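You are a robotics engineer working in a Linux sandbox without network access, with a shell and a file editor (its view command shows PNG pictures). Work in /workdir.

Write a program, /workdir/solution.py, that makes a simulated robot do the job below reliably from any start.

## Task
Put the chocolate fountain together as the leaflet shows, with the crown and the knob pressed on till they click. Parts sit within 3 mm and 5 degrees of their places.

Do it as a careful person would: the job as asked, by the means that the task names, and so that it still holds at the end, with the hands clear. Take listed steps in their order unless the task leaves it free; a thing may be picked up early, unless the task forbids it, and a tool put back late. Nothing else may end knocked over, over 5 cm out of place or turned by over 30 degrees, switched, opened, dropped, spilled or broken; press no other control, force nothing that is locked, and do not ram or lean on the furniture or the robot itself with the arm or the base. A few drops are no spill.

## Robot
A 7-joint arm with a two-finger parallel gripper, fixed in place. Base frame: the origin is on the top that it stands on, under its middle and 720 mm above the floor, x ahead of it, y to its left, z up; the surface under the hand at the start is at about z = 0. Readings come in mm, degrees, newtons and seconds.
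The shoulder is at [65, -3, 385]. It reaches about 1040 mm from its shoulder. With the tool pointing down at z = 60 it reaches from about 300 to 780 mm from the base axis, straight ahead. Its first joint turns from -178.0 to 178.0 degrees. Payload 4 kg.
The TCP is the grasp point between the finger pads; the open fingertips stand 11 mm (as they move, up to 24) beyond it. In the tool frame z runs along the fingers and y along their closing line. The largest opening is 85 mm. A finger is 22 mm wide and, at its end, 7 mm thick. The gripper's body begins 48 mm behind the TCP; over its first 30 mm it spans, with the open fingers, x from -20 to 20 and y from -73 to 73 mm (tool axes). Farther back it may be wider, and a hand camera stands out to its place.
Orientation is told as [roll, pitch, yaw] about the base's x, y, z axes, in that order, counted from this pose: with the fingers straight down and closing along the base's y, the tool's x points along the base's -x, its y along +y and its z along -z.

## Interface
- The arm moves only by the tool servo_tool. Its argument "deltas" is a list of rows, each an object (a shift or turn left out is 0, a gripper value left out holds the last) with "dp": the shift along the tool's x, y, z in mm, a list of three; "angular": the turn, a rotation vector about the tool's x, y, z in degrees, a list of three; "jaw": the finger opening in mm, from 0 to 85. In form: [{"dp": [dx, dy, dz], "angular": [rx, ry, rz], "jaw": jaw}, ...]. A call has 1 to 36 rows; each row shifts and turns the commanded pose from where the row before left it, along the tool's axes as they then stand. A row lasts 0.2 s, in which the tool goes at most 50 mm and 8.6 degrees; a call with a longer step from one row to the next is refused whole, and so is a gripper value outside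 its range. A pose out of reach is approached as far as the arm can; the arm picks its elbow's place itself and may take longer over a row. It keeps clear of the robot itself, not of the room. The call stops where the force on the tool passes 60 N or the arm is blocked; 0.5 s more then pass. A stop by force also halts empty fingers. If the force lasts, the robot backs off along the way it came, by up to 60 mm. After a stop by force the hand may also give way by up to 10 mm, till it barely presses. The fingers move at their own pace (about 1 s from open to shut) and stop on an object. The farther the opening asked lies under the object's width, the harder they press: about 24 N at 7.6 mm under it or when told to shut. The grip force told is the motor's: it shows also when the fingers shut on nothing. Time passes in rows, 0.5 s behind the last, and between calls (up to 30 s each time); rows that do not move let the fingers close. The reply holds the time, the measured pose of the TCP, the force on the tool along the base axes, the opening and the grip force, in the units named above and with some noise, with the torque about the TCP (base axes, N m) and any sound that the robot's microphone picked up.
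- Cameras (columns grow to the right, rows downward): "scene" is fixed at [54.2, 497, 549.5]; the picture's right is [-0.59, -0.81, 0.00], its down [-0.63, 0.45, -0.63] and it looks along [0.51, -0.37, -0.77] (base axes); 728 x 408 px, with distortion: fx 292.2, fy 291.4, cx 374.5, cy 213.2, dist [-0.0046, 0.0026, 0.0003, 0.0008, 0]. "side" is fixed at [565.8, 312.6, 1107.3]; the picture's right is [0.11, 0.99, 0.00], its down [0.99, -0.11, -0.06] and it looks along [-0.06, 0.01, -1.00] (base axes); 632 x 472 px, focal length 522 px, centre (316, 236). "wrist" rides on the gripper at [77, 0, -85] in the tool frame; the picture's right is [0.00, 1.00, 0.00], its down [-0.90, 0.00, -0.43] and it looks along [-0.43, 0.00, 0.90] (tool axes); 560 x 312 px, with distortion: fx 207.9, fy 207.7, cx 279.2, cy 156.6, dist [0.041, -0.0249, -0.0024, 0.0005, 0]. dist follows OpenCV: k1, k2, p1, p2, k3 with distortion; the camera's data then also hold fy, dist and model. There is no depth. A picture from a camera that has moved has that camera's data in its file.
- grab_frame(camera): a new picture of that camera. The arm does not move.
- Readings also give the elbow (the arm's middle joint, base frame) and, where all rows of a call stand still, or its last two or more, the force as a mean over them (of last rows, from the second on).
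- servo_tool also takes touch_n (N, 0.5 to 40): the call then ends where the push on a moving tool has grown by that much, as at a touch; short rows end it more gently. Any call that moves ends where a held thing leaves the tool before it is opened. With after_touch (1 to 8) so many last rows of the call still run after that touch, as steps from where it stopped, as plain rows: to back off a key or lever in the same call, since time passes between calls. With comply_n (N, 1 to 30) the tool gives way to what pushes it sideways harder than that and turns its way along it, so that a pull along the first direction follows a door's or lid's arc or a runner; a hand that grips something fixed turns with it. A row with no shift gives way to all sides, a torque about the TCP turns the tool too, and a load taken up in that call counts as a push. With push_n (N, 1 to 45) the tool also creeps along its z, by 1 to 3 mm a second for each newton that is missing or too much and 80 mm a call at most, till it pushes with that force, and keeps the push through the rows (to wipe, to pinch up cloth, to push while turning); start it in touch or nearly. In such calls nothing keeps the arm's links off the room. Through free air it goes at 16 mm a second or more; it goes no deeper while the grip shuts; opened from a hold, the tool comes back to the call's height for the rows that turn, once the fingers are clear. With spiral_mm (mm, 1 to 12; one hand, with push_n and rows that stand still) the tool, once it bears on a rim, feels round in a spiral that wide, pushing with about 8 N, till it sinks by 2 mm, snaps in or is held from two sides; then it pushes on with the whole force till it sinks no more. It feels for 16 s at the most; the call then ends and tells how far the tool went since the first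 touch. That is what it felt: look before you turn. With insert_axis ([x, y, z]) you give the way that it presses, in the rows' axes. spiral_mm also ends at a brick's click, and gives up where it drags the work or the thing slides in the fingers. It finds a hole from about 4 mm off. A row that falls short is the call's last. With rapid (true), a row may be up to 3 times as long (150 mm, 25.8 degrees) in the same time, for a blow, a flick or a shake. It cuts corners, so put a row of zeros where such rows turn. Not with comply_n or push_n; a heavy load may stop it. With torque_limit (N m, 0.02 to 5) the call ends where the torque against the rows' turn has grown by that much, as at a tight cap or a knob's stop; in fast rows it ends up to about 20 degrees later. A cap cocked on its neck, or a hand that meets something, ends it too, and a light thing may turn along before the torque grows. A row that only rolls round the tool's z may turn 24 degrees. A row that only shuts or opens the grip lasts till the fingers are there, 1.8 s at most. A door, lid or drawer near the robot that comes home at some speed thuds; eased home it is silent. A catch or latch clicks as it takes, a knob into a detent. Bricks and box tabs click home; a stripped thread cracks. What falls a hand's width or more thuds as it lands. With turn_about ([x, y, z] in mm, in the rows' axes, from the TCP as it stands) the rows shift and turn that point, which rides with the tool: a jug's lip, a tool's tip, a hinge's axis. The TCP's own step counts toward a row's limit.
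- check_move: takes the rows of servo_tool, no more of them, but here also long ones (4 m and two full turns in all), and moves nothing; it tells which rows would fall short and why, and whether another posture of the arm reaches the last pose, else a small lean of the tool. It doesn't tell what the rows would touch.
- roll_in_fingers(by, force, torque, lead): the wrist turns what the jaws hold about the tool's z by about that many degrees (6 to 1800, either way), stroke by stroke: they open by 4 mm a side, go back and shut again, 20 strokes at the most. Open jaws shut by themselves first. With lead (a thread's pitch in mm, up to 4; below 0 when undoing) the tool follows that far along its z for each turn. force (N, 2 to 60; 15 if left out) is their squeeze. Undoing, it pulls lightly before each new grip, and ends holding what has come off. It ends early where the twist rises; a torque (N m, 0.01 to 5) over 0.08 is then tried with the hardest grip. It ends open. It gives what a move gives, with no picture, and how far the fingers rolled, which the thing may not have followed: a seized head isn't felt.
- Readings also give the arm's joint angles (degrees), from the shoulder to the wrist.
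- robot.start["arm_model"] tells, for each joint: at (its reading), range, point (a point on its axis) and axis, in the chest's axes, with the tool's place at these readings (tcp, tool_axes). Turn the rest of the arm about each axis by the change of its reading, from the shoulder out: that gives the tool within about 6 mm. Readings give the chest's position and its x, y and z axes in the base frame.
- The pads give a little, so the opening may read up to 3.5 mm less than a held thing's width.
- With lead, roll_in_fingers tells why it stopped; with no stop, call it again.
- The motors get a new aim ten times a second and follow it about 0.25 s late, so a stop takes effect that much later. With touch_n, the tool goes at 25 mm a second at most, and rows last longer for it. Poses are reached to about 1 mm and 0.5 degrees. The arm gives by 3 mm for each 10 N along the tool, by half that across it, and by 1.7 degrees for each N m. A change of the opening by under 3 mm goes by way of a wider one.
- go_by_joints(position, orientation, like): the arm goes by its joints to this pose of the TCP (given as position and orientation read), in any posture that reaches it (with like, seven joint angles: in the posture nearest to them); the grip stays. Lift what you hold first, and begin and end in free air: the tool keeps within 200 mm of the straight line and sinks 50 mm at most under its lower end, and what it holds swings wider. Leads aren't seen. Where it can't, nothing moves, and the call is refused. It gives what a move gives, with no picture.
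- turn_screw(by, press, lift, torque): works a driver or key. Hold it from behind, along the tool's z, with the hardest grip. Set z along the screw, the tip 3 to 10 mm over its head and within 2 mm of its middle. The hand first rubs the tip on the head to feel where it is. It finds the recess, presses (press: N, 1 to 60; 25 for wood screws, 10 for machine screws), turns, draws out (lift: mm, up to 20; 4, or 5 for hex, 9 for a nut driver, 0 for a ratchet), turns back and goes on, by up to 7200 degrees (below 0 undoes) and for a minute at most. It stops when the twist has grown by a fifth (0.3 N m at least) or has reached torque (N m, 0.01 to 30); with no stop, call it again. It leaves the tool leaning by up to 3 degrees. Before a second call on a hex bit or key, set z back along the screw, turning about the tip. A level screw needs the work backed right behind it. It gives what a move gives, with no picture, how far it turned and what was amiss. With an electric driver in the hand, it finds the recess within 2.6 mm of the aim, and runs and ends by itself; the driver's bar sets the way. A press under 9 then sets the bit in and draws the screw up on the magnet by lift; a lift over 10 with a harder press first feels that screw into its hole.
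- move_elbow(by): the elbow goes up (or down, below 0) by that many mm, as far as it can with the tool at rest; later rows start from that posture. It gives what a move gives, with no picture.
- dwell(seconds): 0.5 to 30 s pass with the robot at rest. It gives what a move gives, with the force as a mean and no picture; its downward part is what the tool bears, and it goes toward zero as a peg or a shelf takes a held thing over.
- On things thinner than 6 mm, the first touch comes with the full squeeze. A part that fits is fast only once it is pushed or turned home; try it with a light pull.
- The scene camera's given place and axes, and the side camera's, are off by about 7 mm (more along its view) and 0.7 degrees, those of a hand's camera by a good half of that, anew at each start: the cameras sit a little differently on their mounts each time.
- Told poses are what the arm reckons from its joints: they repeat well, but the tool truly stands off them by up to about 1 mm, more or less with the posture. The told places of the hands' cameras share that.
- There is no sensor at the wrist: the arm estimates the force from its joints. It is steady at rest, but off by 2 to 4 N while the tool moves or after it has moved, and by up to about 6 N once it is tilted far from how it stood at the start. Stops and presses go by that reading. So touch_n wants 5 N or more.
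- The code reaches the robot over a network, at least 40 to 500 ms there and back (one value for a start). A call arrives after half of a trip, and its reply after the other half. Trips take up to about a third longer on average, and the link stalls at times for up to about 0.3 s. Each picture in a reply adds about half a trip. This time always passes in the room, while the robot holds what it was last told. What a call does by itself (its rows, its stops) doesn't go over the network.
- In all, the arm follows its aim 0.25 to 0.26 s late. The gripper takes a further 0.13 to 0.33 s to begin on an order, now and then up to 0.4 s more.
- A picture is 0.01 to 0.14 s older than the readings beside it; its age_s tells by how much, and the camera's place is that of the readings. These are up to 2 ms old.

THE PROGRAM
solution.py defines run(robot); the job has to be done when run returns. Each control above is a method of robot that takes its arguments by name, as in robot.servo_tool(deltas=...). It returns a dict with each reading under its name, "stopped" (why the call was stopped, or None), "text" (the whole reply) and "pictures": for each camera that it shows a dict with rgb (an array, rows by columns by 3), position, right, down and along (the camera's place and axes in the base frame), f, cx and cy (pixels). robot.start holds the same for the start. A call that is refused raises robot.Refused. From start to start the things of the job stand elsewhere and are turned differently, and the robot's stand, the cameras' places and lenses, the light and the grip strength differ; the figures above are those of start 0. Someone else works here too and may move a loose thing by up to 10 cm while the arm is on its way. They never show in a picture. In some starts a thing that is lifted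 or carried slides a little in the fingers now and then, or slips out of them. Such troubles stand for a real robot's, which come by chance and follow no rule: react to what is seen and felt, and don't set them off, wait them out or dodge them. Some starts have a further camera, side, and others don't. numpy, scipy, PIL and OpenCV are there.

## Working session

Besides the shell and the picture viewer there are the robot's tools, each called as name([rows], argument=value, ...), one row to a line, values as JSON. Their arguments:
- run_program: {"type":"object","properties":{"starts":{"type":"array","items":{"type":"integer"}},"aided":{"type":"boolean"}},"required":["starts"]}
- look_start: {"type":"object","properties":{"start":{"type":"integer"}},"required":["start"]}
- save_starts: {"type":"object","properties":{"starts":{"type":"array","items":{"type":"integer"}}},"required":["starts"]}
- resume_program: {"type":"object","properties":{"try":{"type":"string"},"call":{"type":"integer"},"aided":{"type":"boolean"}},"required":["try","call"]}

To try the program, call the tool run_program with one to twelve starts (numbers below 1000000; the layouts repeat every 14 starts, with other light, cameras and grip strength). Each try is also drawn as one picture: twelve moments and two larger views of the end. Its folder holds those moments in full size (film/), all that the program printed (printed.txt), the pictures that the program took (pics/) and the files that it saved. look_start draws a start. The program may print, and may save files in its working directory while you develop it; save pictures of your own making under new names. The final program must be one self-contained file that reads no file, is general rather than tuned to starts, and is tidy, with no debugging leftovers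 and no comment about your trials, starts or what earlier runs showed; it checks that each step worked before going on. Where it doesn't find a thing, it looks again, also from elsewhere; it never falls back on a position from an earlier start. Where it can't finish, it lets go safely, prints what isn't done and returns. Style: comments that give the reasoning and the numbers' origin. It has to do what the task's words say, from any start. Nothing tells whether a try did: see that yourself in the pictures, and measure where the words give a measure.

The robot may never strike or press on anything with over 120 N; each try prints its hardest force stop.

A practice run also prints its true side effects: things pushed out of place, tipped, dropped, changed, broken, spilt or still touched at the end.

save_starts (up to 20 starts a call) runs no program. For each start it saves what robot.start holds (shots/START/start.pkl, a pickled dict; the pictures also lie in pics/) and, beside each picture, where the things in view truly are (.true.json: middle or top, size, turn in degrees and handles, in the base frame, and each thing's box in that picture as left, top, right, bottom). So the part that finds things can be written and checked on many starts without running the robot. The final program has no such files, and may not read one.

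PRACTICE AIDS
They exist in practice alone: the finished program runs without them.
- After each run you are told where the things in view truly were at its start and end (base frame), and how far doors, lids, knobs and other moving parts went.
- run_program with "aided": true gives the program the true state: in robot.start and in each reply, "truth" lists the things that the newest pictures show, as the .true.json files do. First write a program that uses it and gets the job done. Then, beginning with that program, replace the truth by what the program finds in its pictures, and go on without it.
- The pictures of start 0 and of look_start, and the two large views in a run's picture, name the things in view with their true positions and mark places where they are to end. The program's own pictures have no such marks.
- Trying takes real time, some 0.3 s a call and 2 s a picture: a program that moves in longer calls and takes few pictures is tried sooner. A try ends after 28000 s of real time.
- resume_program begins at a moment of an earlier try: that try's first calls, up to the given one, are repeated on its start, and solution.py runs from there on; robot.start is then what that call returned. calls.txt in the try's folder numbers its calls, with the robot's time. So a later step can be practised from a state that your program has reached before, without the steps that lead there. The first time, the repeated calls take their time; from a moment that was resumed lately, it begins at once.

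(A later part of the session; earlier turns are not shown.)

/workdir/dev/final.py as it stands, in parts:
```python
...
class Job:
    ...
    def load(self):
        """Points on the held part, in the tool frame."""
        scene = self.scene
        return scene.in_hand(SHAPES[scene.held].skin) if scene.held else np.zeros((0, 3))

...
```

```bash
cd /workdir && cp -r src dev/src_before_tidy && grep -l "'basin'" runs/020_*/printed.txt | while read f; do echo $f; head -8 $f | cut -c1-200; done; grep -n -E 'TROUBLE|FETCH|grip|PICKED' runs/020_start91/log.txt | tail -40 | cut -c1-200; cat runs/017_*/printed.txt | cut -c1-200
```

```text
376:PICKED large tier True [375.2 329.6 127.5] tilt[-0.2 -0.2]  TRUE[375.0 329.0] z[128.0, 153.0] yaw-37.0 tilt0
377:FETCH small tier
402:PICKED small tier True [442.5 645.8 8.1] tilt[0.0 0.0]  TRUE[441.0 646.0] z[9.0, 34.0] yaw-2.0 tilt0
419:  #246 grip 0 w45.6 g29.6 moved[-0.3 0.6 1.7] F[-1 3 1]
430:  #253 grip 63.6 w63.5 g0.1 moved[0.0 -0.1 0.0] F[1 2 -1]
431:TROUBLE let go at 86
461:PICKED small tier True [374.3 329.2 155.8] tilt[0.1 -0.5]  TRUE[374.0 329.0] z[156.0, 181.0] yaw-33.0 tilt0
462:FETCH smallest tier
480:  #290 grip 0 w40.3 g30.0 moved[0.2 1.0 2.5] F[-1 1 3]
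485:  #294 grip 58.3 w58.9 g0.0 moved[-0.7 -1.2 -3.2] F[-0 3 -1]
486:TROUBLE the smallest tier slipped out of the fingers
511:PICKED smallest tier True [337.7 716.4 7.5] tilt[0.0 0.0]  TRUE[337.0 716.0] z[9.0, 34.0] yaw0.0 tilt0
512:FETCH smallest tier
529:  #324 grip 0 w39.9 g30.1 moved[0.1 0.2 2.9] F[-0 -1 0]
540:  #331 grip 57.9 w57.8 g0.0 moved[0.1 -0.2 0.1] F[-0 1 -1]
541:TROUBLE let go at 70
576:PICKED smallest tier True [372.5 323.4 209.8] tilt[2.2 10.5]  TRUE[373.0 329.0] z[192.0, 251.0] yaw-40.0 tilt23
577:FETCH smallest tier
593:  #373 grip 0 w33.1 g30.6 moved[0.4 -0.4 1.2] F[-2 0 4]
594:  #374 grip 58.3 w58.5 g0.1 moved[-1.1 0.0 -1.2] F[-2 2 2]
610:  #385 grip 0 w33.4 g29.9 moved[-0.2 0.0 0.1] F[-2 2 -0]
611:  #386 grip 58.3 w58.1 g0.0 moved[0.0 0.0 -0.1] F[-1 2 -1]
629:  #397 grip 0 w33.4 g29.9 moved[-0.1 0.0 0.0] F[-0 1 1]
630:  #398 grip 58.3 w58.5 g0.0 moved[0.0 0.0 0.0] F[-0 1 0]
648:  #409 grip 0 w32.7 g29.4 moved[0.0 -0.1 0.1] F[-2 3 -0]
649:  #410 grip 58.3 w58.1 g0.0 moved[0.0 0.0 0.0] F[-1 3 -1]
667:  #421 grip 0 w33.4 g29.5 moved[-0.2 -0.9 -0.2] F[0 2 -1]
668:  #422 grip 58.3 w58.9 g0.1 moved[0.1 -0.1 0.0] F[-0 4 -2]
686:  #433 grip 0 w32.7 g30.4 moved[-0.4 0.2 -0.1] F[-1 1 -1]
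687:  #434 grip 58.3 w58.5 g0.0 moved[0.9 -0.1 -0.1] F[-1 1 -1]
688:TROUBLE the smallest tier could not be gripped
718:PICKED smallest tier True [374.9 329.6 183.2] tilt[-0.3 -0.0]  TRUE[374.0 330.0] z[184.0, 209.0] yaw-35.0 tilt0
719:FETCH crown
736:  #469 grip 0 w53.2 g29.8 moved[0.0 0.0 0.1] F[0 -1 2]
748:  #477 grip 71.2 w71.8 g0.0 moved[0.1 0.0 0.0] F[-0 1 2]
749:TROUBLE let go at 70
771:PICKED crown True [374.2 329.3 221.0] tilt[0.2 0.0]  TRUE[374.0 329.0] z[222.0, 246.0] yaw11.0 tilt0
778:FETCH knob
796:  #510 grip 0 w25.5 g29.9 moved[0.2 0.5 -0.1] F[1 2 -0]
823:  #525 grip 43.5 w43.7 g0.1 moved[-0.1 0.1 0.0] F[1 1 1]
(slid 3) b0 a-0 t1 l-0 l1 s-0 s1 c0 k-1 | calls 262 sim 439
look_for smallest tier 192
smallest tier: the smallest tier slipped out of the fingers
look_for smallest tier 225
smallest tier: the smallest tier slipped out of the fingers
look_for smallest tier 256
b-1 a-0 t-0 l0 l0 s0 s1 c0 k-1 | calls 347 sim 664
auger: the auger slipped out of the fingers
look_for auger 73
auger: the auger is nowhere to be seen
look_for auger 140
auger: the auger is nowhere to be seen
look_for auger 215
auger: the auger is nowhere to be seen
look_for auger 288
auger: the auger is nowhere to be seen
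look_for auger 355
auger: the auger is nowhere to be seen
look_for auger 428
auger: the auger is nowhere to be seen
look_for auger 511
auger: the auger is nowhere to be seen
Giving up: the auger could not be fitted. Not fitted: auger, tower, largest tier, large tier, small tier, smallest tier, crown, knob
b0 | calls 582 sim 1357
b0 a10 a14 a14 a11 a1 t0 l1 l1 s1 s1 c0 k-0 | calls 291 sim 469
b0 a1 t1 l-0 l28 l1 s1 s1 c0 k-0 | calls 269 sim 473
b-0 a1 t0 l-0 l1 s1 s1 c0 k-0 | calls 263 sim 509
b9 b-0 a-0 t1 l0 l1 s1 s1 c1 k-0 | calls 277 sim 483
b-0 a-0 t0 l1 l1 s1 s1 c1 k0 | calls 270 sim 444
b0 a-0 t0 l0 l1 s1 s0 c1 k-1 | calls 267 sim 465
look_for largest tier 116
b-1 a0 t-0 l-0 l1 s1 s1 c0 k-1 | calls 287 sim 567
b-0 a0 t0 l1 l2 s1 s2 c0 k-0 | calls 269 sim 513
auger: the auger does not go home
auger: the auger does not go home
look_for largest tier 324
large tier: the large tier slipped out of the fingers
look_for large tier 379
small tier: the small tier slipped out of the fingers
look_for small tier 435
b-0 (slid 5) a5 a4 a14 a15 a15 a15 a15 a15 a15 a14 a14 a14 a4 a3 a11 a10 a11 a11 a11 a12 a11 a11 a11 a11 a11 a13 a13 a12 a12 a13 a16 (slid 3) a2 t1 l-0 l0 (slid 4) s0 s0 c0 k-0 | calls 552 sim 866
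```

```bash
cd /workdir && grep -H "^basin" runs/*/printed.txt | cut -c1-160; echo; cat runs/0{1[0-7]}_*/printed.txt | grep -E 'slipped|Giving' | sed 's/.*: the //' | cut -c1-40 | sort | uniq -c; sed -n 1,60p dev/dv.py
```

```text
runs/005_start0/printed.txt:basin0 t 79.3 p [369.2, 56.0, 104.4] o [-0.1, 0.0, -90.1] F [0.2, 0.4, 0.3] T [-0.21, 0.12, -0.01] w 85.1 g 0.0 q [25.1, 37.7, 20.3,
runs/011_start0/printed.txt:basin 10.2, basin 8.7, basin 8.6, basin 7.5, basin -0.9, auger -0.0, tower 0.3, largest 1.0, large t 0.8, small t 0.7, smalles 0.7, 
runs/011_start11/printed.txt:basin 0.1, auger -0.4, tower 0.0, largest -0.4, large t -0.3, small t -0.2, smalles 0.1, crown 0.4, knob -0.1 | calls 252 sim 372 r
runs/011_start3/printed.txt:basin -1.0, auger -0.3, tower -0.2, largest -0.0, large t 0.9, small t 0.4, smalles 0.5, crown 0.4, knob 0.5 | calls 247 sim 389 rea
runs/011_start8/printed.txt:basin -0.6, auger 1.5, tower 0.1, largest 0.9, large t 0.9, small t 1.4, smalles 0.8, crown 1.5, knob 1.1 | calls 273 sim 449 real 5
runs/012_start1/printed.txt:basin -1.2, auger -1.0, tower -0.4, largest -0.4, large t -0.3, small t -0.3, smalles -0.2, crown 0.1, knob 0.3 | calls 244 sim 370 
runs/012_start13/printed.txt:basin -0.3, auger 0.1, tower 0.0, largest 1.1, large t 1.1, small t 1.4 | calls 185 sim 344 real 504
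runs/012_start15/printed.txt:basin -0.9, auger 0.0, tower 0.6, largest -0.2, large t -0.7, small t -0.5, smalles -0.1, crown 0.6, knob -0.6 | calls 250 sim 452 
runs/012_start2/printed.txt:basin -0.1, auger -0.7, tower -0.5 | calls 108 sim 213 real 344
runs/012_start5/printed.txt:basin -0.2, auger 1.2, tower -0.2 | calls 111 sim 185 real 282
runs/012_start6/printed.txt:basin 0.1, auger -0.2, tower -0.3, largest 0.7, large t 0.2, small t 28.2, small t 0.3, smalles 0.9, crown 0.1, knob 1.7 | calls 250
runs/012_start7/printed.txt:basin -0.4, auger -0.5, tower -0.2, largest 0.6, large t 0.4, small t 0.5, smalles 0.3, crown 0.5, knob 0.8 | calls 248 sim 487 real
runs/012_start9/printed.txt:basin 0.1, auger -0.4, tower -0.0, largest 0.4, large t 0.8, small t 0.5, smalles -0.1, crown 0.2, knob 0.5 | calls 240 sim 412 real
runs/013_start20/printed.txt:basin 0.8 ('[-22 -243]', 180, 9.0); auger 0.3 ('[-52 -21]', 90, 6.0); tower 0.6 ('[81 11]', 0, 0.0); crown 1.0 ('[13 -32]', 0, 60.0
runs/013_start24/printed.txt:basin TROUBLE the basin slipped out of the fingers; auger 1.0 ('[83 132]', 94, -8.0); tower 0.2 ('[176 -5]', 95, -736.0); look_for 
runs/013_start26/printed.txt:basin 0.7 ('[-3 -245]', 180, 9.0); auger 0.6 ('[30 -40]', 90, -2.0); look_for auger 77
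runs/013_start30/printed.txt:basin 0.3 ('[-2 -55]', 0, 9.0); auger 0.3 ('[56 -18]', 80, -10.0); look_for auger 70
runs/014_start13/printed.txt:basin: the basin could not be gripped
runs/014_start5/printed.txt:basin: the basin could not be gripped
runs/014_start5/printed.txt:basin: the basin could not be gripped
runs/014_start5/printed.txt:basin: the basin could not be gripped
runs/014_start5/printed.txt:basin: the basin could not be gripped
runs/014_start5/printed.txt:basin: the basin could not be gripped
runs/014_start5/printed.txt:basin: the basin could not be gripped
runs/015_start35/printed.txt:basin: the basin slipped out of the fingers
runs/015_start35/printed.txt:basin: the fountain is not where it was
runs/015_start35/printed.txt:basin: the fountain is not where it was
runs/015_start35/printed.txt:basin: the fountain is not where it was
runs/015_start35/printed.txt:basin: the fountain is not where it was
runs/015_start35/printed.txt:basin: the fountain is not where it was
runs/016_start35/printed.txt:basin: the basin slipped out of the fingers
runs/018_start62/printed.txt:basin: the basin slipped out of the fingers
runs/020_start90/printed.txt:basin: the basin slipped out of the fingers
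runs/020_start90/printed.txt:basin: the basin slipped out of the fingers
runs/020_start90/printed.txt:basin: the basin slipped out of the fingers
runs/020_start91/printed.txt:basin: the basin slipped out of the fingers
runs/020_start93/printed.txt:basin: the basin slipped out of the fingers

import pickle, glob, sys, os
for _f in sorted(glob.glob('/workdir/src/p[1-6]*.py')): exec(compile(open(_f).read(), _f, 'exec'))
E0 = np.array([0.84,-2.34,1.59,-0.16,0.38,0.08])
def load(f, mount=np.zeros(6), w=None):
    d = pickle.load(open(f, 'rb'))
    pic = d['pic']
    if 'p' in d and 'R' in d: tool = Pose(d['p'], d['R'])
    else:
        M = np.array([pic['right'], pic['down'], pic['along']]).T
        Mt = np.array([[0,1,0],[-0.9,0,-0.43],[-0.43,0,0.9]]).T; Mt/=np.linalg.norm(Mt,axis=0)
        R = M@Mt.T; tool = Pose(pic['position']-R@[76.7,-0.2,-83.7], R)
    P = Picture(pic, tool, w or d.get('w') or 85, mount); P.raw = pic['rgb']; P.truth = {t['name']: t for t in d.get('truth') or []}; P.name = f.split('/')[-1][:-4]
    return P
def show(P, traces=(), s=3, crop=None, mask=True, g=0.7, poses=None):
    im = cv2.resize((255*(P.raw[:,:,::-1]/255.)**g).astype(np.uint8), None, fx=s, fy=s, interpolation=cv2.INTER_CUBIC)
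    if mask:
        m = cv2.resize(P.free, None, fx=s, fy=s, interpolation=cv2.INTER_NEAREST)
        cs,_ = cv2.findContours(m, cv2.RETR_LIST, cv2.CHAIN_APPROX_SIMPLE); cv2.drawContours(im, cs, -1, (0,200,255), 1)
    for t in traces:
        if not len(t.uv): continue
        off, m = t.match(np.zeros(len(t.uv)), 1.0)
        for (u,v),o,mm in zip(t.uv,off,m):
            cv2.circle(im, (int(((u+.5)*s-.5)*16), int(((v+.5)*s-.5)*16)), 20, (0,255,0) if mm>0.3 and abs(o)<0.8 else (0,0,255), -1, cv2.LINE_AA, 4)
    if crop == 'auto' and any(len(t.uv) for t in traces):
        uv = np.concatenate([t.uv for t in traces]); a = np.maximum(uv.min(0)-10,0).astype(int); b = (uv.max(0)+10).astype(int)
        im = im[a[1]*s:b[1]*s, a[0]*s:b[0]*s]
    im = im[::-1, ::-1].copy(); cv2.putText(im, P.name, (4,14), 0, 0.5, (0,255,255), 1)
    return im
def hcat(ims):
    h = max(i.shape[0] for i in ims); return np.hstack([np.pad(i, ((0, h - i.shape[0]), (0, 4), (0, 0))) for i in ims])
def vcat(ims):
    w = max(i.shape[1] for i in ims); return np.vstack([np.pad(i, ((0, 4), (0, w - i.shape[1]), (0, 0))) for i in ims])
def sheet(ims, out, W=1900):
    rows=[]; cur=[]
    for i in ims:
        if cur and sum(c.shape[1]+4 for c in cur)+i.shape[1] > W: rows.append(hcat(cur)); cur=[]
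        cur.append(i)
    rows.append(hcat(cur)); cv2.imwrite(out, vcat(rows))
TN = {'base':'chocolate fountain base','basin':'fountain basin','auger':'fountain auger','tower':'fountain tower','largest tier':'largest fountain tier','large tier':'large fountain tier','small tier':'small fountain tier','smallest tier':'smallest fountain tier','crown':'fountain crown','knob':'control knob'}
def truth_pose(P, n):
    t = P.truth.get(TN[n])
    if not t: return None
    c = np.array(t['centre'], float); c[2] = t['foot_top_z'][0]-1.0
    if n == 'base': c -= 32*heading(t['yaw']-90); c[2]=0; return Pose(c,turn(UP*(t['yaw']-90)))
    return Pose(c)
import json
class Run:
    """Pictures of a logged run, by call number."""
    def __init__(s, d):
        s.d = d if d.startswith('/') else '/workdir/runs/' + d
        s.meta = pickle.load(open(s.d + '/meta.pkl', 'rb'))
        files = sorted(f for f in glob.glob(s.d + '/pics/*_wrist.png') if not f.endswith('000_wrist.png'))
        files.sort(key=lambda f: int(os.path.basename(f).split('_')[0]))
        assert len(files) >= len(s.meta), (len(files), len(s.meta))
        s.files = {m['n']: f for m, f in zip(s.meta, files)}; s.by = {m['n']: m for m in s.meta}
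        s.mount = s.meta[-1]['mount']
    def __getitem__(s, n):
        m = s.by[n]; f = s.files[n]; pic = json.load(open(f[:-3] + 'json'))
        pic = pic.get('camera_data', pic); pic['rgb'] = cv2.imread(f)[:, :, ::-1].copy()
        P = Picture(pic, Pose(*m['tool']), m['w'], s.mount); P.raw = pic['rgb']; P.truth = {t['name']: t for t in m['truth']}; P.name = f'{os.path.basename(s.d)} {n}'; P.m = mcat: 'runs/0{1[0-7]}_*/printed.txt': No such file or directory
```

```bash
cd /workdir && ls runs/017_start47 runs/017_start47/film | head -40; ls v | tail -20; python3 - <<'P'
import json,glob
f=sorted(glob.glob('shots/0/pics/*side*.true.json')+glob.glob('shots/0/*side*.true.json'))
print(f)
for t in (json.load(open(f[0])) if f else []): print(t)
P
```

```text
a.png
b.png
c.png
scene_0.png
scene_18.png
scene_9.png
side_0.png
side_18.png
side_9.png
wrist_0.png
wrist_18.png
wrist_9.png
['shots/0/pics/000_side.true.json']
time_s
thingsls: cannot access 'runs/017_start47': No such file or directory
ls: cannot access 'runs/017_start47/film': No such file or directory
```

View /workdir/start0/pics/000_scene.png

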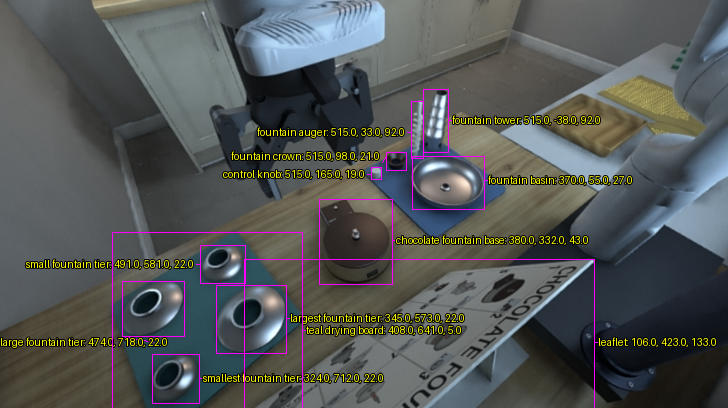

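```bash
cd /workdir && ls runs | head -30 | tr '\n' ' '; ls runs/001_start0 runs/001_start0/pics | head -60 | tr '\n' ' '; ls runs | grep 017; python3 - <<'P'
import json
for t in json.load(open('/workdir/shots/0/pics/000_side.true.json'))['things']: print(t)
P
```

```text
002_start4 003_start7 004_start7 005_start0 006_start0 007_start0 008_start1 008_start2 008_start3 009_start10 009_start11 009_start12 009_start13 009_start17 009_start2 009_start4 009_start5 009_start6 009_start7 009_start8 009_start9 010_start0 010_start11 010_start8 011_start0 011_start11 011_start3 011_start8 012_start1 012_start10 017_start40
017_start42
017_start44
017_start50
017_start51
017_start52
017_start53
017_start54
017_start55
017_start56
017_start57
017_start58
{'name': 'chocolate fountain base', 'centre': [380.0, 332.0, 43.0], 'size': [148.0, 212.0, 85.0], 'yaw': 81.0, 'tilt': 0, 'foot_top_z': [0.0, 85.0], 'box': [287, 126, 357, 228]}
{'name': 'fountain basin', 'centre': [370.0, 55.0, 27.0], 'size': [173.0, 173.0, 36.0], 'yaw': 90.0, 'tilt': 0, 'foot_top_z': [9.0, 45.0], 'box': [146, 144, 230, 227]}
{'name': 'fountain auger', 'centre': [515.0, 33.0, 92.0], 'size': [24.0, 24.0, 166.0], 'yaw': 90.0, 'tilt': 0, 'foot_top_z': [9.0, 175.0], 'box': [163, 249, 193, 263]}
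{'name': 'fountain tower', 'centre': [515.0, -38.0, 92.0], 'size': [54.0, 54.0, 165.0], 'yaw': 90.0, 'tilt': 0, 'foot_top_z': [9.0, 174.0], 'box': [117, 247, 168, 274]}
{'name': 'largest fountain tier', 'centre': [345.0, 573.0, 22.0], 'size': [124.0, 124.0, 25.0], 'yaw': 97.0, 'tilt': 0, 'foot_top_z': [9.0, 34.0], 'box': [403, 120, 462, 178]}
{'name': 'large fountain tier', 'centre': [474.0, 718.0, 22.0], 'size': [106.0, 106.0, 25.0], 'yaw': 97.0, 'tilt': 0, 'foot_top_z': [9.0, 34.0], 'box': [483, 176, 534, 226]}
{'name': 'small fountain tier', 'centre': [491.0, 581.0, 22.0], 'size': [88.0, 88.0, 25.0], 'yaw': 97.0, 'tilt': 0, 'foot_top_z': [9.0, 34.0], 'box': [424, 195, 465, 237]}
{'name': 'smallest fountain tier', 'centre': [324.0, 712.0, 22.0], 'size': [70.0, 70.0, 25.0], 'yaw': 97.0, 'tilt': 0, 'foot_top_z': [9.0, 34.0], 'box': [479, 115, 512, 148]}
{'name': 'fountain crown', 'centre': [515.0, 98.0, 21.0], 'size': [54.0, 54.0, 24.0], 'yaw': 90.0, 'tilt': 0, 'foot_top_z': [9.0, 33.0], 'box': [204, 240, 230, 266]}
{'name': 'control knob', 'centre': [515.0, 165.0, 19.0], 'size': [26.0, 26.0, 19.0], 'yaw': 90.0, 'tilt': 0, 'foot_top_z': [9.0, 28.0], 'box': [244, 243, 257, 256]}
{'name': 'leaflet', 'centre': [106.0, 423.0, 133.0], 'size': [420.0, 193.0, 265.0], 'yaw': 88.0, 'tilt': 0, 'foot_top_z': [0.0, 265.0], 'box': [237, 0, 467, 101]}
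{'name': 'teal drying board', 'centre': [408.0, 641.0, 5.0], 'size': [260.0, 280.0, 9.0], 'yaw': 97.0, 'tilt': 0, 'foot_top_z': [0.0, 9.0], 'box': [394, 99, 542, 251]}ls: cannot access 'runs/001_start0': No such file or directory
ls: cannot access 'runs/001_start0/pics': No such file or directory
```

```bash
cd /workdir && ls runs/002_start4 runs/002_start4/pics runs/003_start7/pics runs/017_start55 runs/017_start55/film | tr '\n' ' '; ls -la pics v | head -60
```

```text
runs/002_start4: pics  runs/002_start4/pics: 000_scene.json 000_scene.png 000_side.json 000_side.png 000_wrist.json 000_wrist.png  runs/003_start7/pics: 000_scene.json 000_scene.png 000_side.json 000_side.png 000_wrist.json 000_wrist.png 005_wrist.json 005_wrist.png 007_wrist.json 007_wrist.png 010_wrist.json 010_wrist.png 012_wrist.json 012_wrist.png 014_wrist.json 014_wrist.png 017_wrist.json 017_wrist.png 019_wrist.json 019_wrist.png 021_wrist.json 021_wrist.png 024_wrist.json 024_wrist.png 026_wrist.json 026_wrist.png 028_wrist.json 028_wrist.png 031_wrist.json 031_wrist.png 033_wrist.json 033_wrist.png  runs/017_start55: calls.txt film film.png log.txt meta.pkl pics printed.txt solution.py  runs/017_start55/film: 00_0s.png 01_47s.png 02_66s.png 03_90s.png 04_120s.png 05_141s.png 06_176s.png 07_210s.png 08_264s.png 09_328s.png 10_387s.png 11_465s.png pics:
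total 8
drwxr-xr-x 2 agent agent 4096 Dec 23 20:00 .
drwxr-xr-x 9 agent agent 4096 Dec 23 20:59 ..

v:
total 28684
drwxr-xr-x 2 agent agent    4096 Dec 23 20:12 .
drwxr-xr-x 9 agent agent    4096 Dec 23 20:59 ..
-rw-r--r-- 1 agent agent 1391609 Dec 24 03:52 a.png
-rw-r--r-- 1 agent agent 3119807 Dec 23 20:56 b.png
-rw-r--r-- 1 agent agent 2431412 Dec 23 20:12 c.png
-rw-r--r-- 1 agent agent 3816287 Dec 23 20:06 scene_0.png
-rw-r--r-- 1 agent agent  940359 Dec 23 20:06 scene_18.png
-rw-r--r-- 1 agent agent 3765304 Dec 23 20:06 scene_9.png
-rw-r--r-- 1 agent agent 4029411 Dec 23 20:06 side_0.png
-rw-r--r-- 1 agent agent  851254 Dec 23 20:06 side_18.png
-rw-r--r-- 1 agent agent 4066394 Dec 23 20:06 side_9.png
-rw-r--r-- 1 agent agent 2220923 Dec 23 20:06 wrist_0.png
-rw-r--r-- 1 agent agent  497144 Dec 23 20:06 wrist_18.png
-rw-r--r-- 1 agent agent 2211944 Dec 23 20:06 wrist_9.png
```

```bash
cd /workdir && ls runs/00[4-8]_*/ | tr '\n' ' ' | cut -c1-1500; python3 - <<'P'
import cv2, glob, numpy as np
fs=sorted(glob.glob('/workdir/runs/003_start7/pics/0*_wrist.png'))
ims=[cv2.imread(f)[::-1,::-1] for f in fs][:15]
while len(ims)%3: ims.append(ims[0]*0)
cv2.imwrite('/workdir/v/a.png', np.vstack([np.hstack(ims[i:i+3]) for i in range(0,len(ims),3)]))
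P
```

```text
runs/004_start7/: calls.txt film film.png l_0.pkl l_1.pkl l_10.pkl l_11.pkl l_2.pkl l_3.pkl l_4.pkl l_5.pkl l_6.pkl l_7.pkl l_8.pkl l_9.pkl l_all.pkl pics printed.txt solution.py  runs/005_start0/: basin0.pkl calls.txt crown0.pkl film film.png knob0.pkl knob1.pkl large0.pkl large1.pkl largest0.pkl pics printed.txt shaft0.pkl shaft1.pkl shaft2.pkl side0.pkl side1.pkl small0.pkl small1.pkl smallest0.pkl solution.py spindle0.pkl spindle1.pkl top0.pkl top1.pkl top2.pkl  runs/006_start0/: calls.txt film film.png hand0.pkl hand1.pkl hand2.pkl hand3.pkl hand4.pkl hand5.pkl handtop0.pkl handtop1.pkl handtop2.pkl handtop3.pkl handtop4.pkl handtop5.pkl pics printed.txt solution.py w_c0.pkl w_c1.pkl w_c10.pkl w_c2.pkl w_c3.pkl w_c4.pkl w_c5.pkl w_c6.pkl w_c7.pkl w_c8.pkl w_c9.pkl w_m0.pkl w_m1.pkl w_m2.pkl w_m3.pkl w_m4.pkl w_m5.pkl w_m6.pkl w_m7.pkl w_t0.pkl w_t1.pkl w_t2.pkl w_t3.pkl w_t4.pkl w_t5.pkl  runs/007_start0/: auger_at.pkl auger_done.pkl auger_in.pkl auger_open.pkl auger_over.pkl auger_pre.pkl auger_shut.pkl auger_up.pkl basin_at.pkl basin_done.pkl basin_in.pkl basin_open.pkl basin_over.pkl basin_pre.pkl basin_shut.pkl basin_up.pkl calls.txt crown_at.pkl crown_done.pkl crown_in.pkl crown_open.pkl crown_over.pkl crown_pre.pkl crown_shut.pkl crown_up.pkl film film.png knob_at.pkl knob_done.pkl knob_in.pkl knob_open.pkl knob_over.pkl knob_pre.pkl knob_shut.pkl knob_up.pkl pics printed.txt s0.pkl solution.py t0_at.pkl t0_done.pkl t0_in.pkl t0_open.pkl t0_over.pkl t0_pre.pkl t0_s
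```

View /workdir/v/a.png

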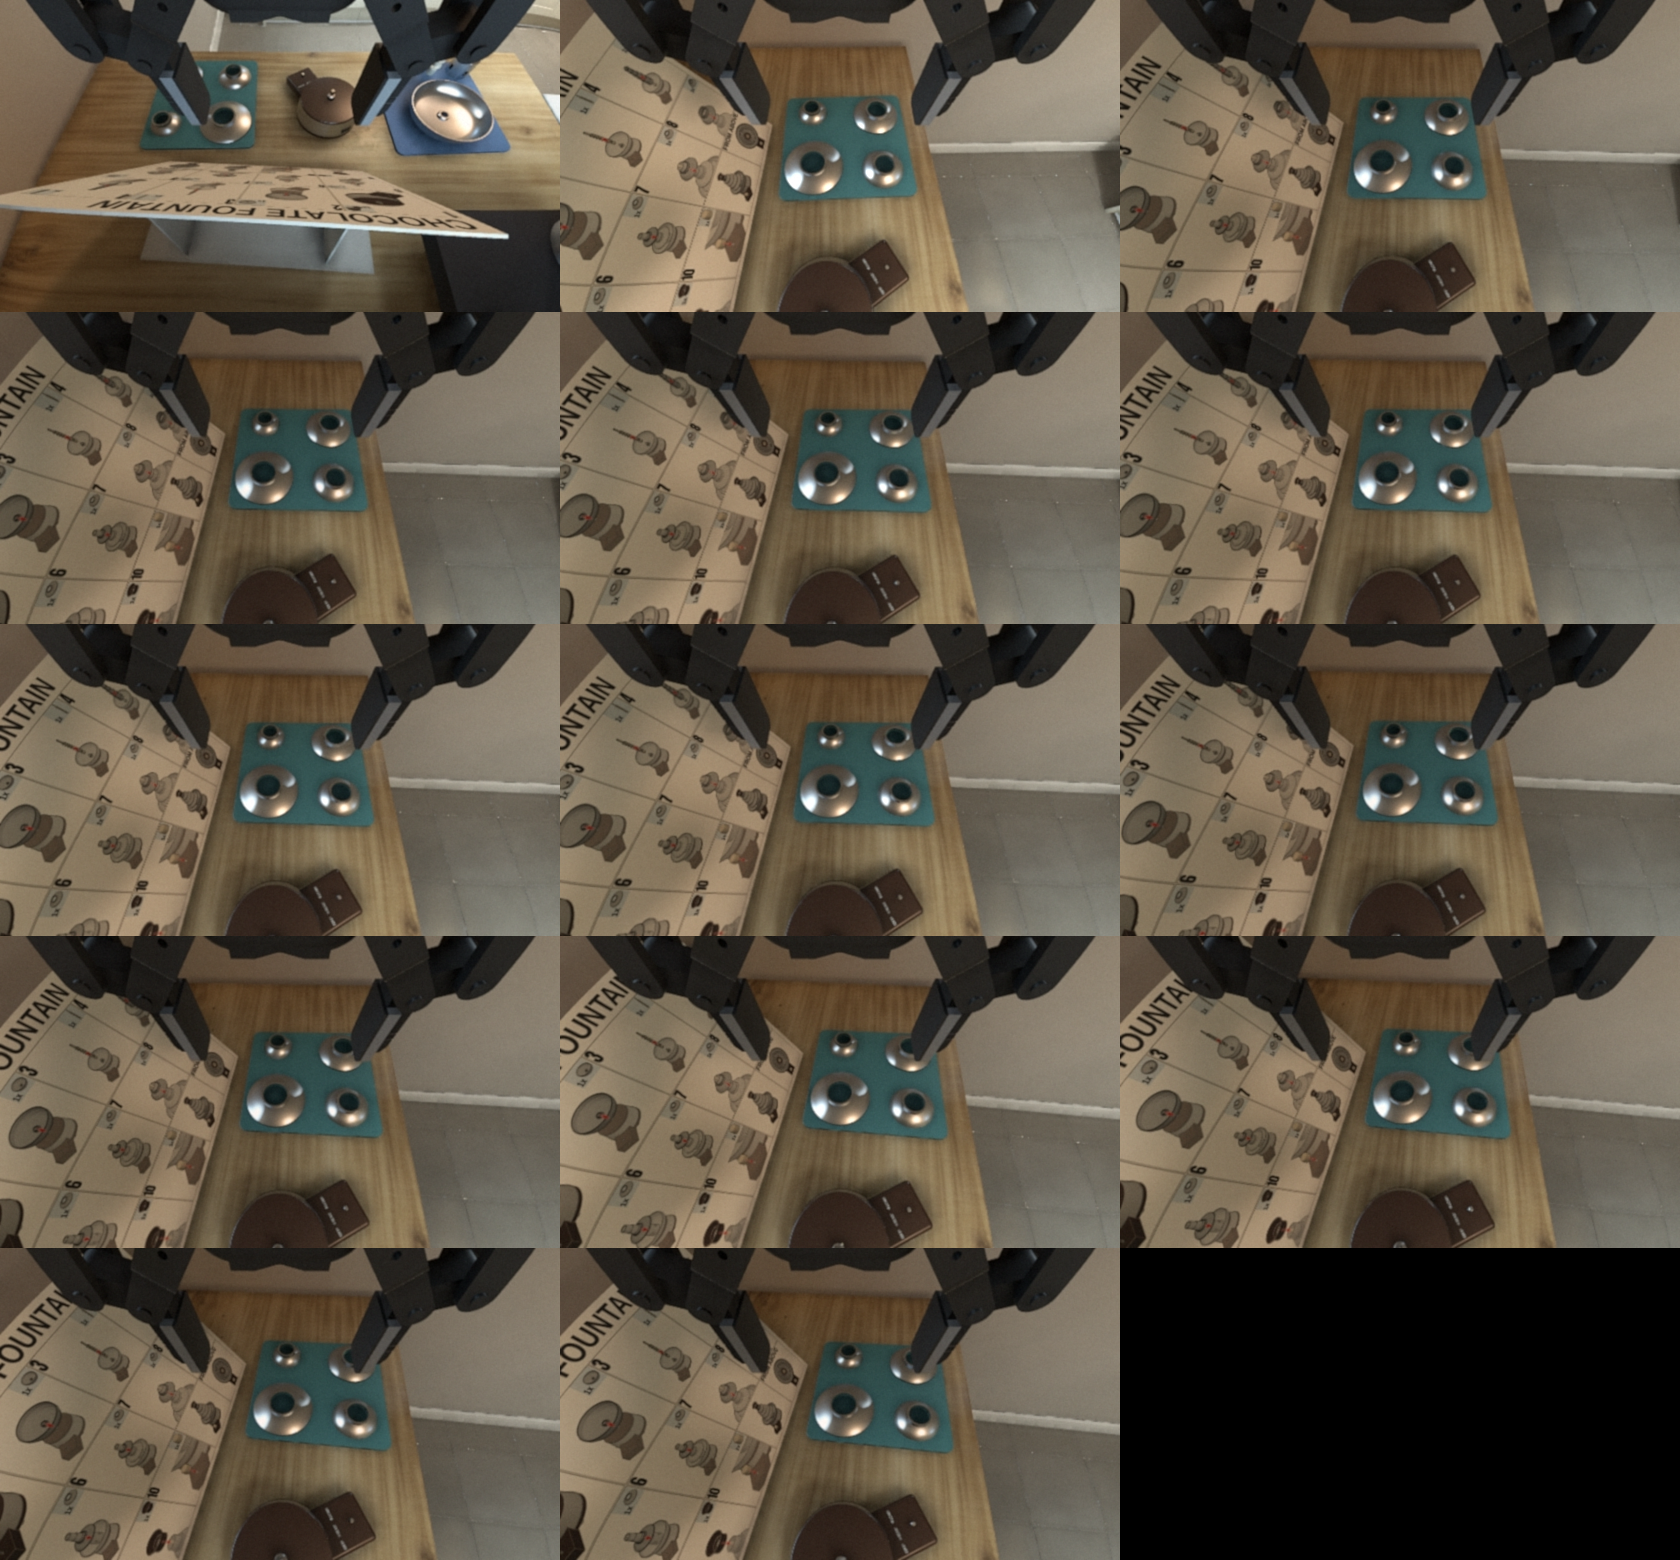

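View /workdir/runs/017_start55/film.png

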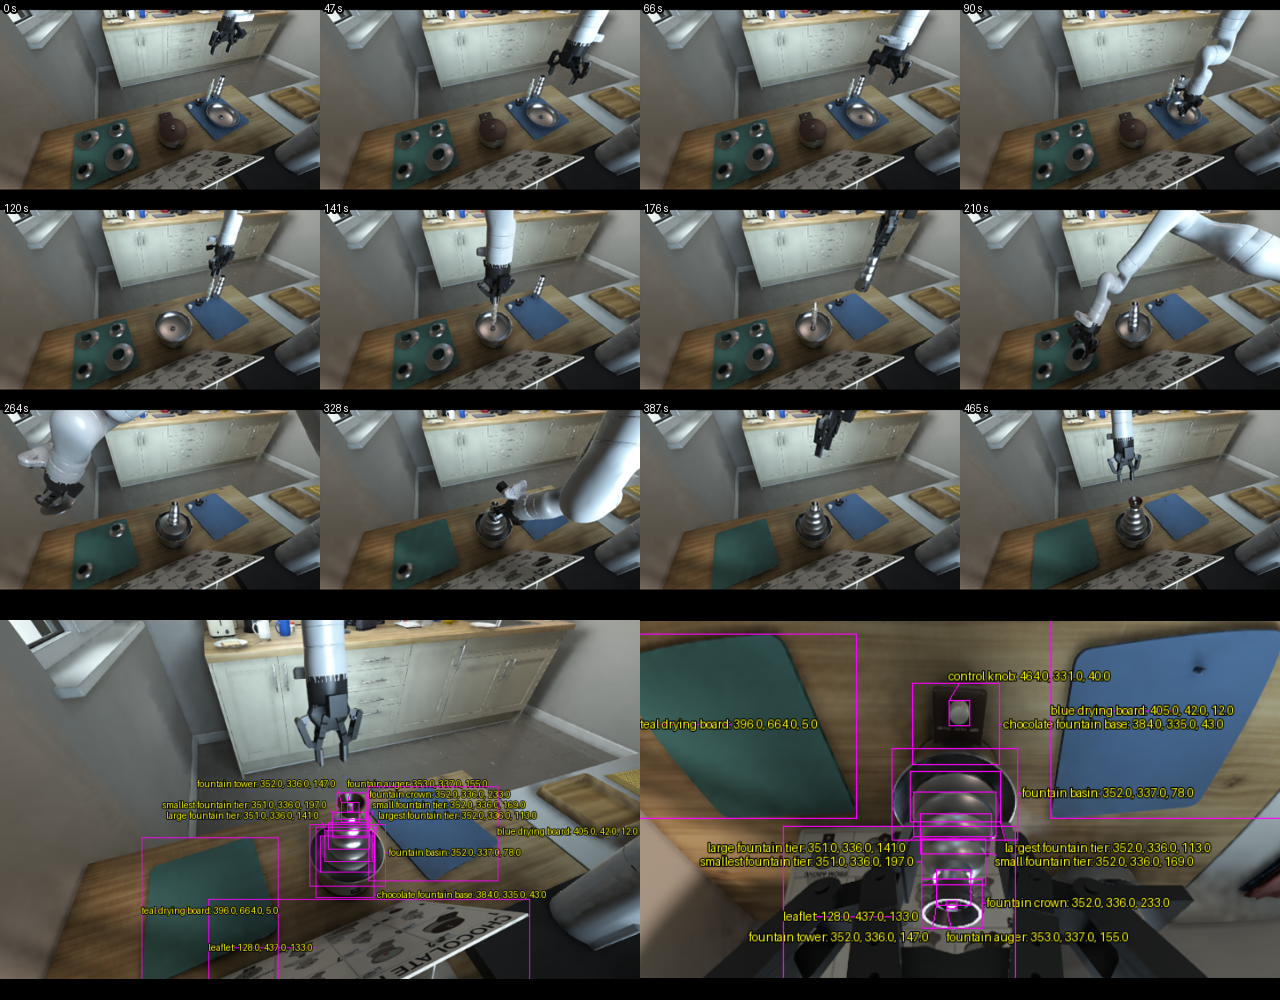

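```bash
cd /workdir && python3 - <<'P'
import cv2, glob, numpy as np, pickle
ims=[]
for k in (8,9,10,11):
    d=pickle.load(open(f'/workdir/runs/004_start7/l_{k}.pkl','rb'))
    p=d['pic'] if 'pic' in d else d
    im=p['rgb'][:,:,::-1]
    ims.append(cv2.resize(im[::-1,::-1].copy(),None,fx=1.6,fy=1.6,interpolation=cv2.INTER_CUBIC))
cv2.imwrite('/workdir/v/a.png', np.vstack([np.hstack(ims[i:i+2]) for i in range(0,len(ims),2)]))
P
```

```text
(no output)
```

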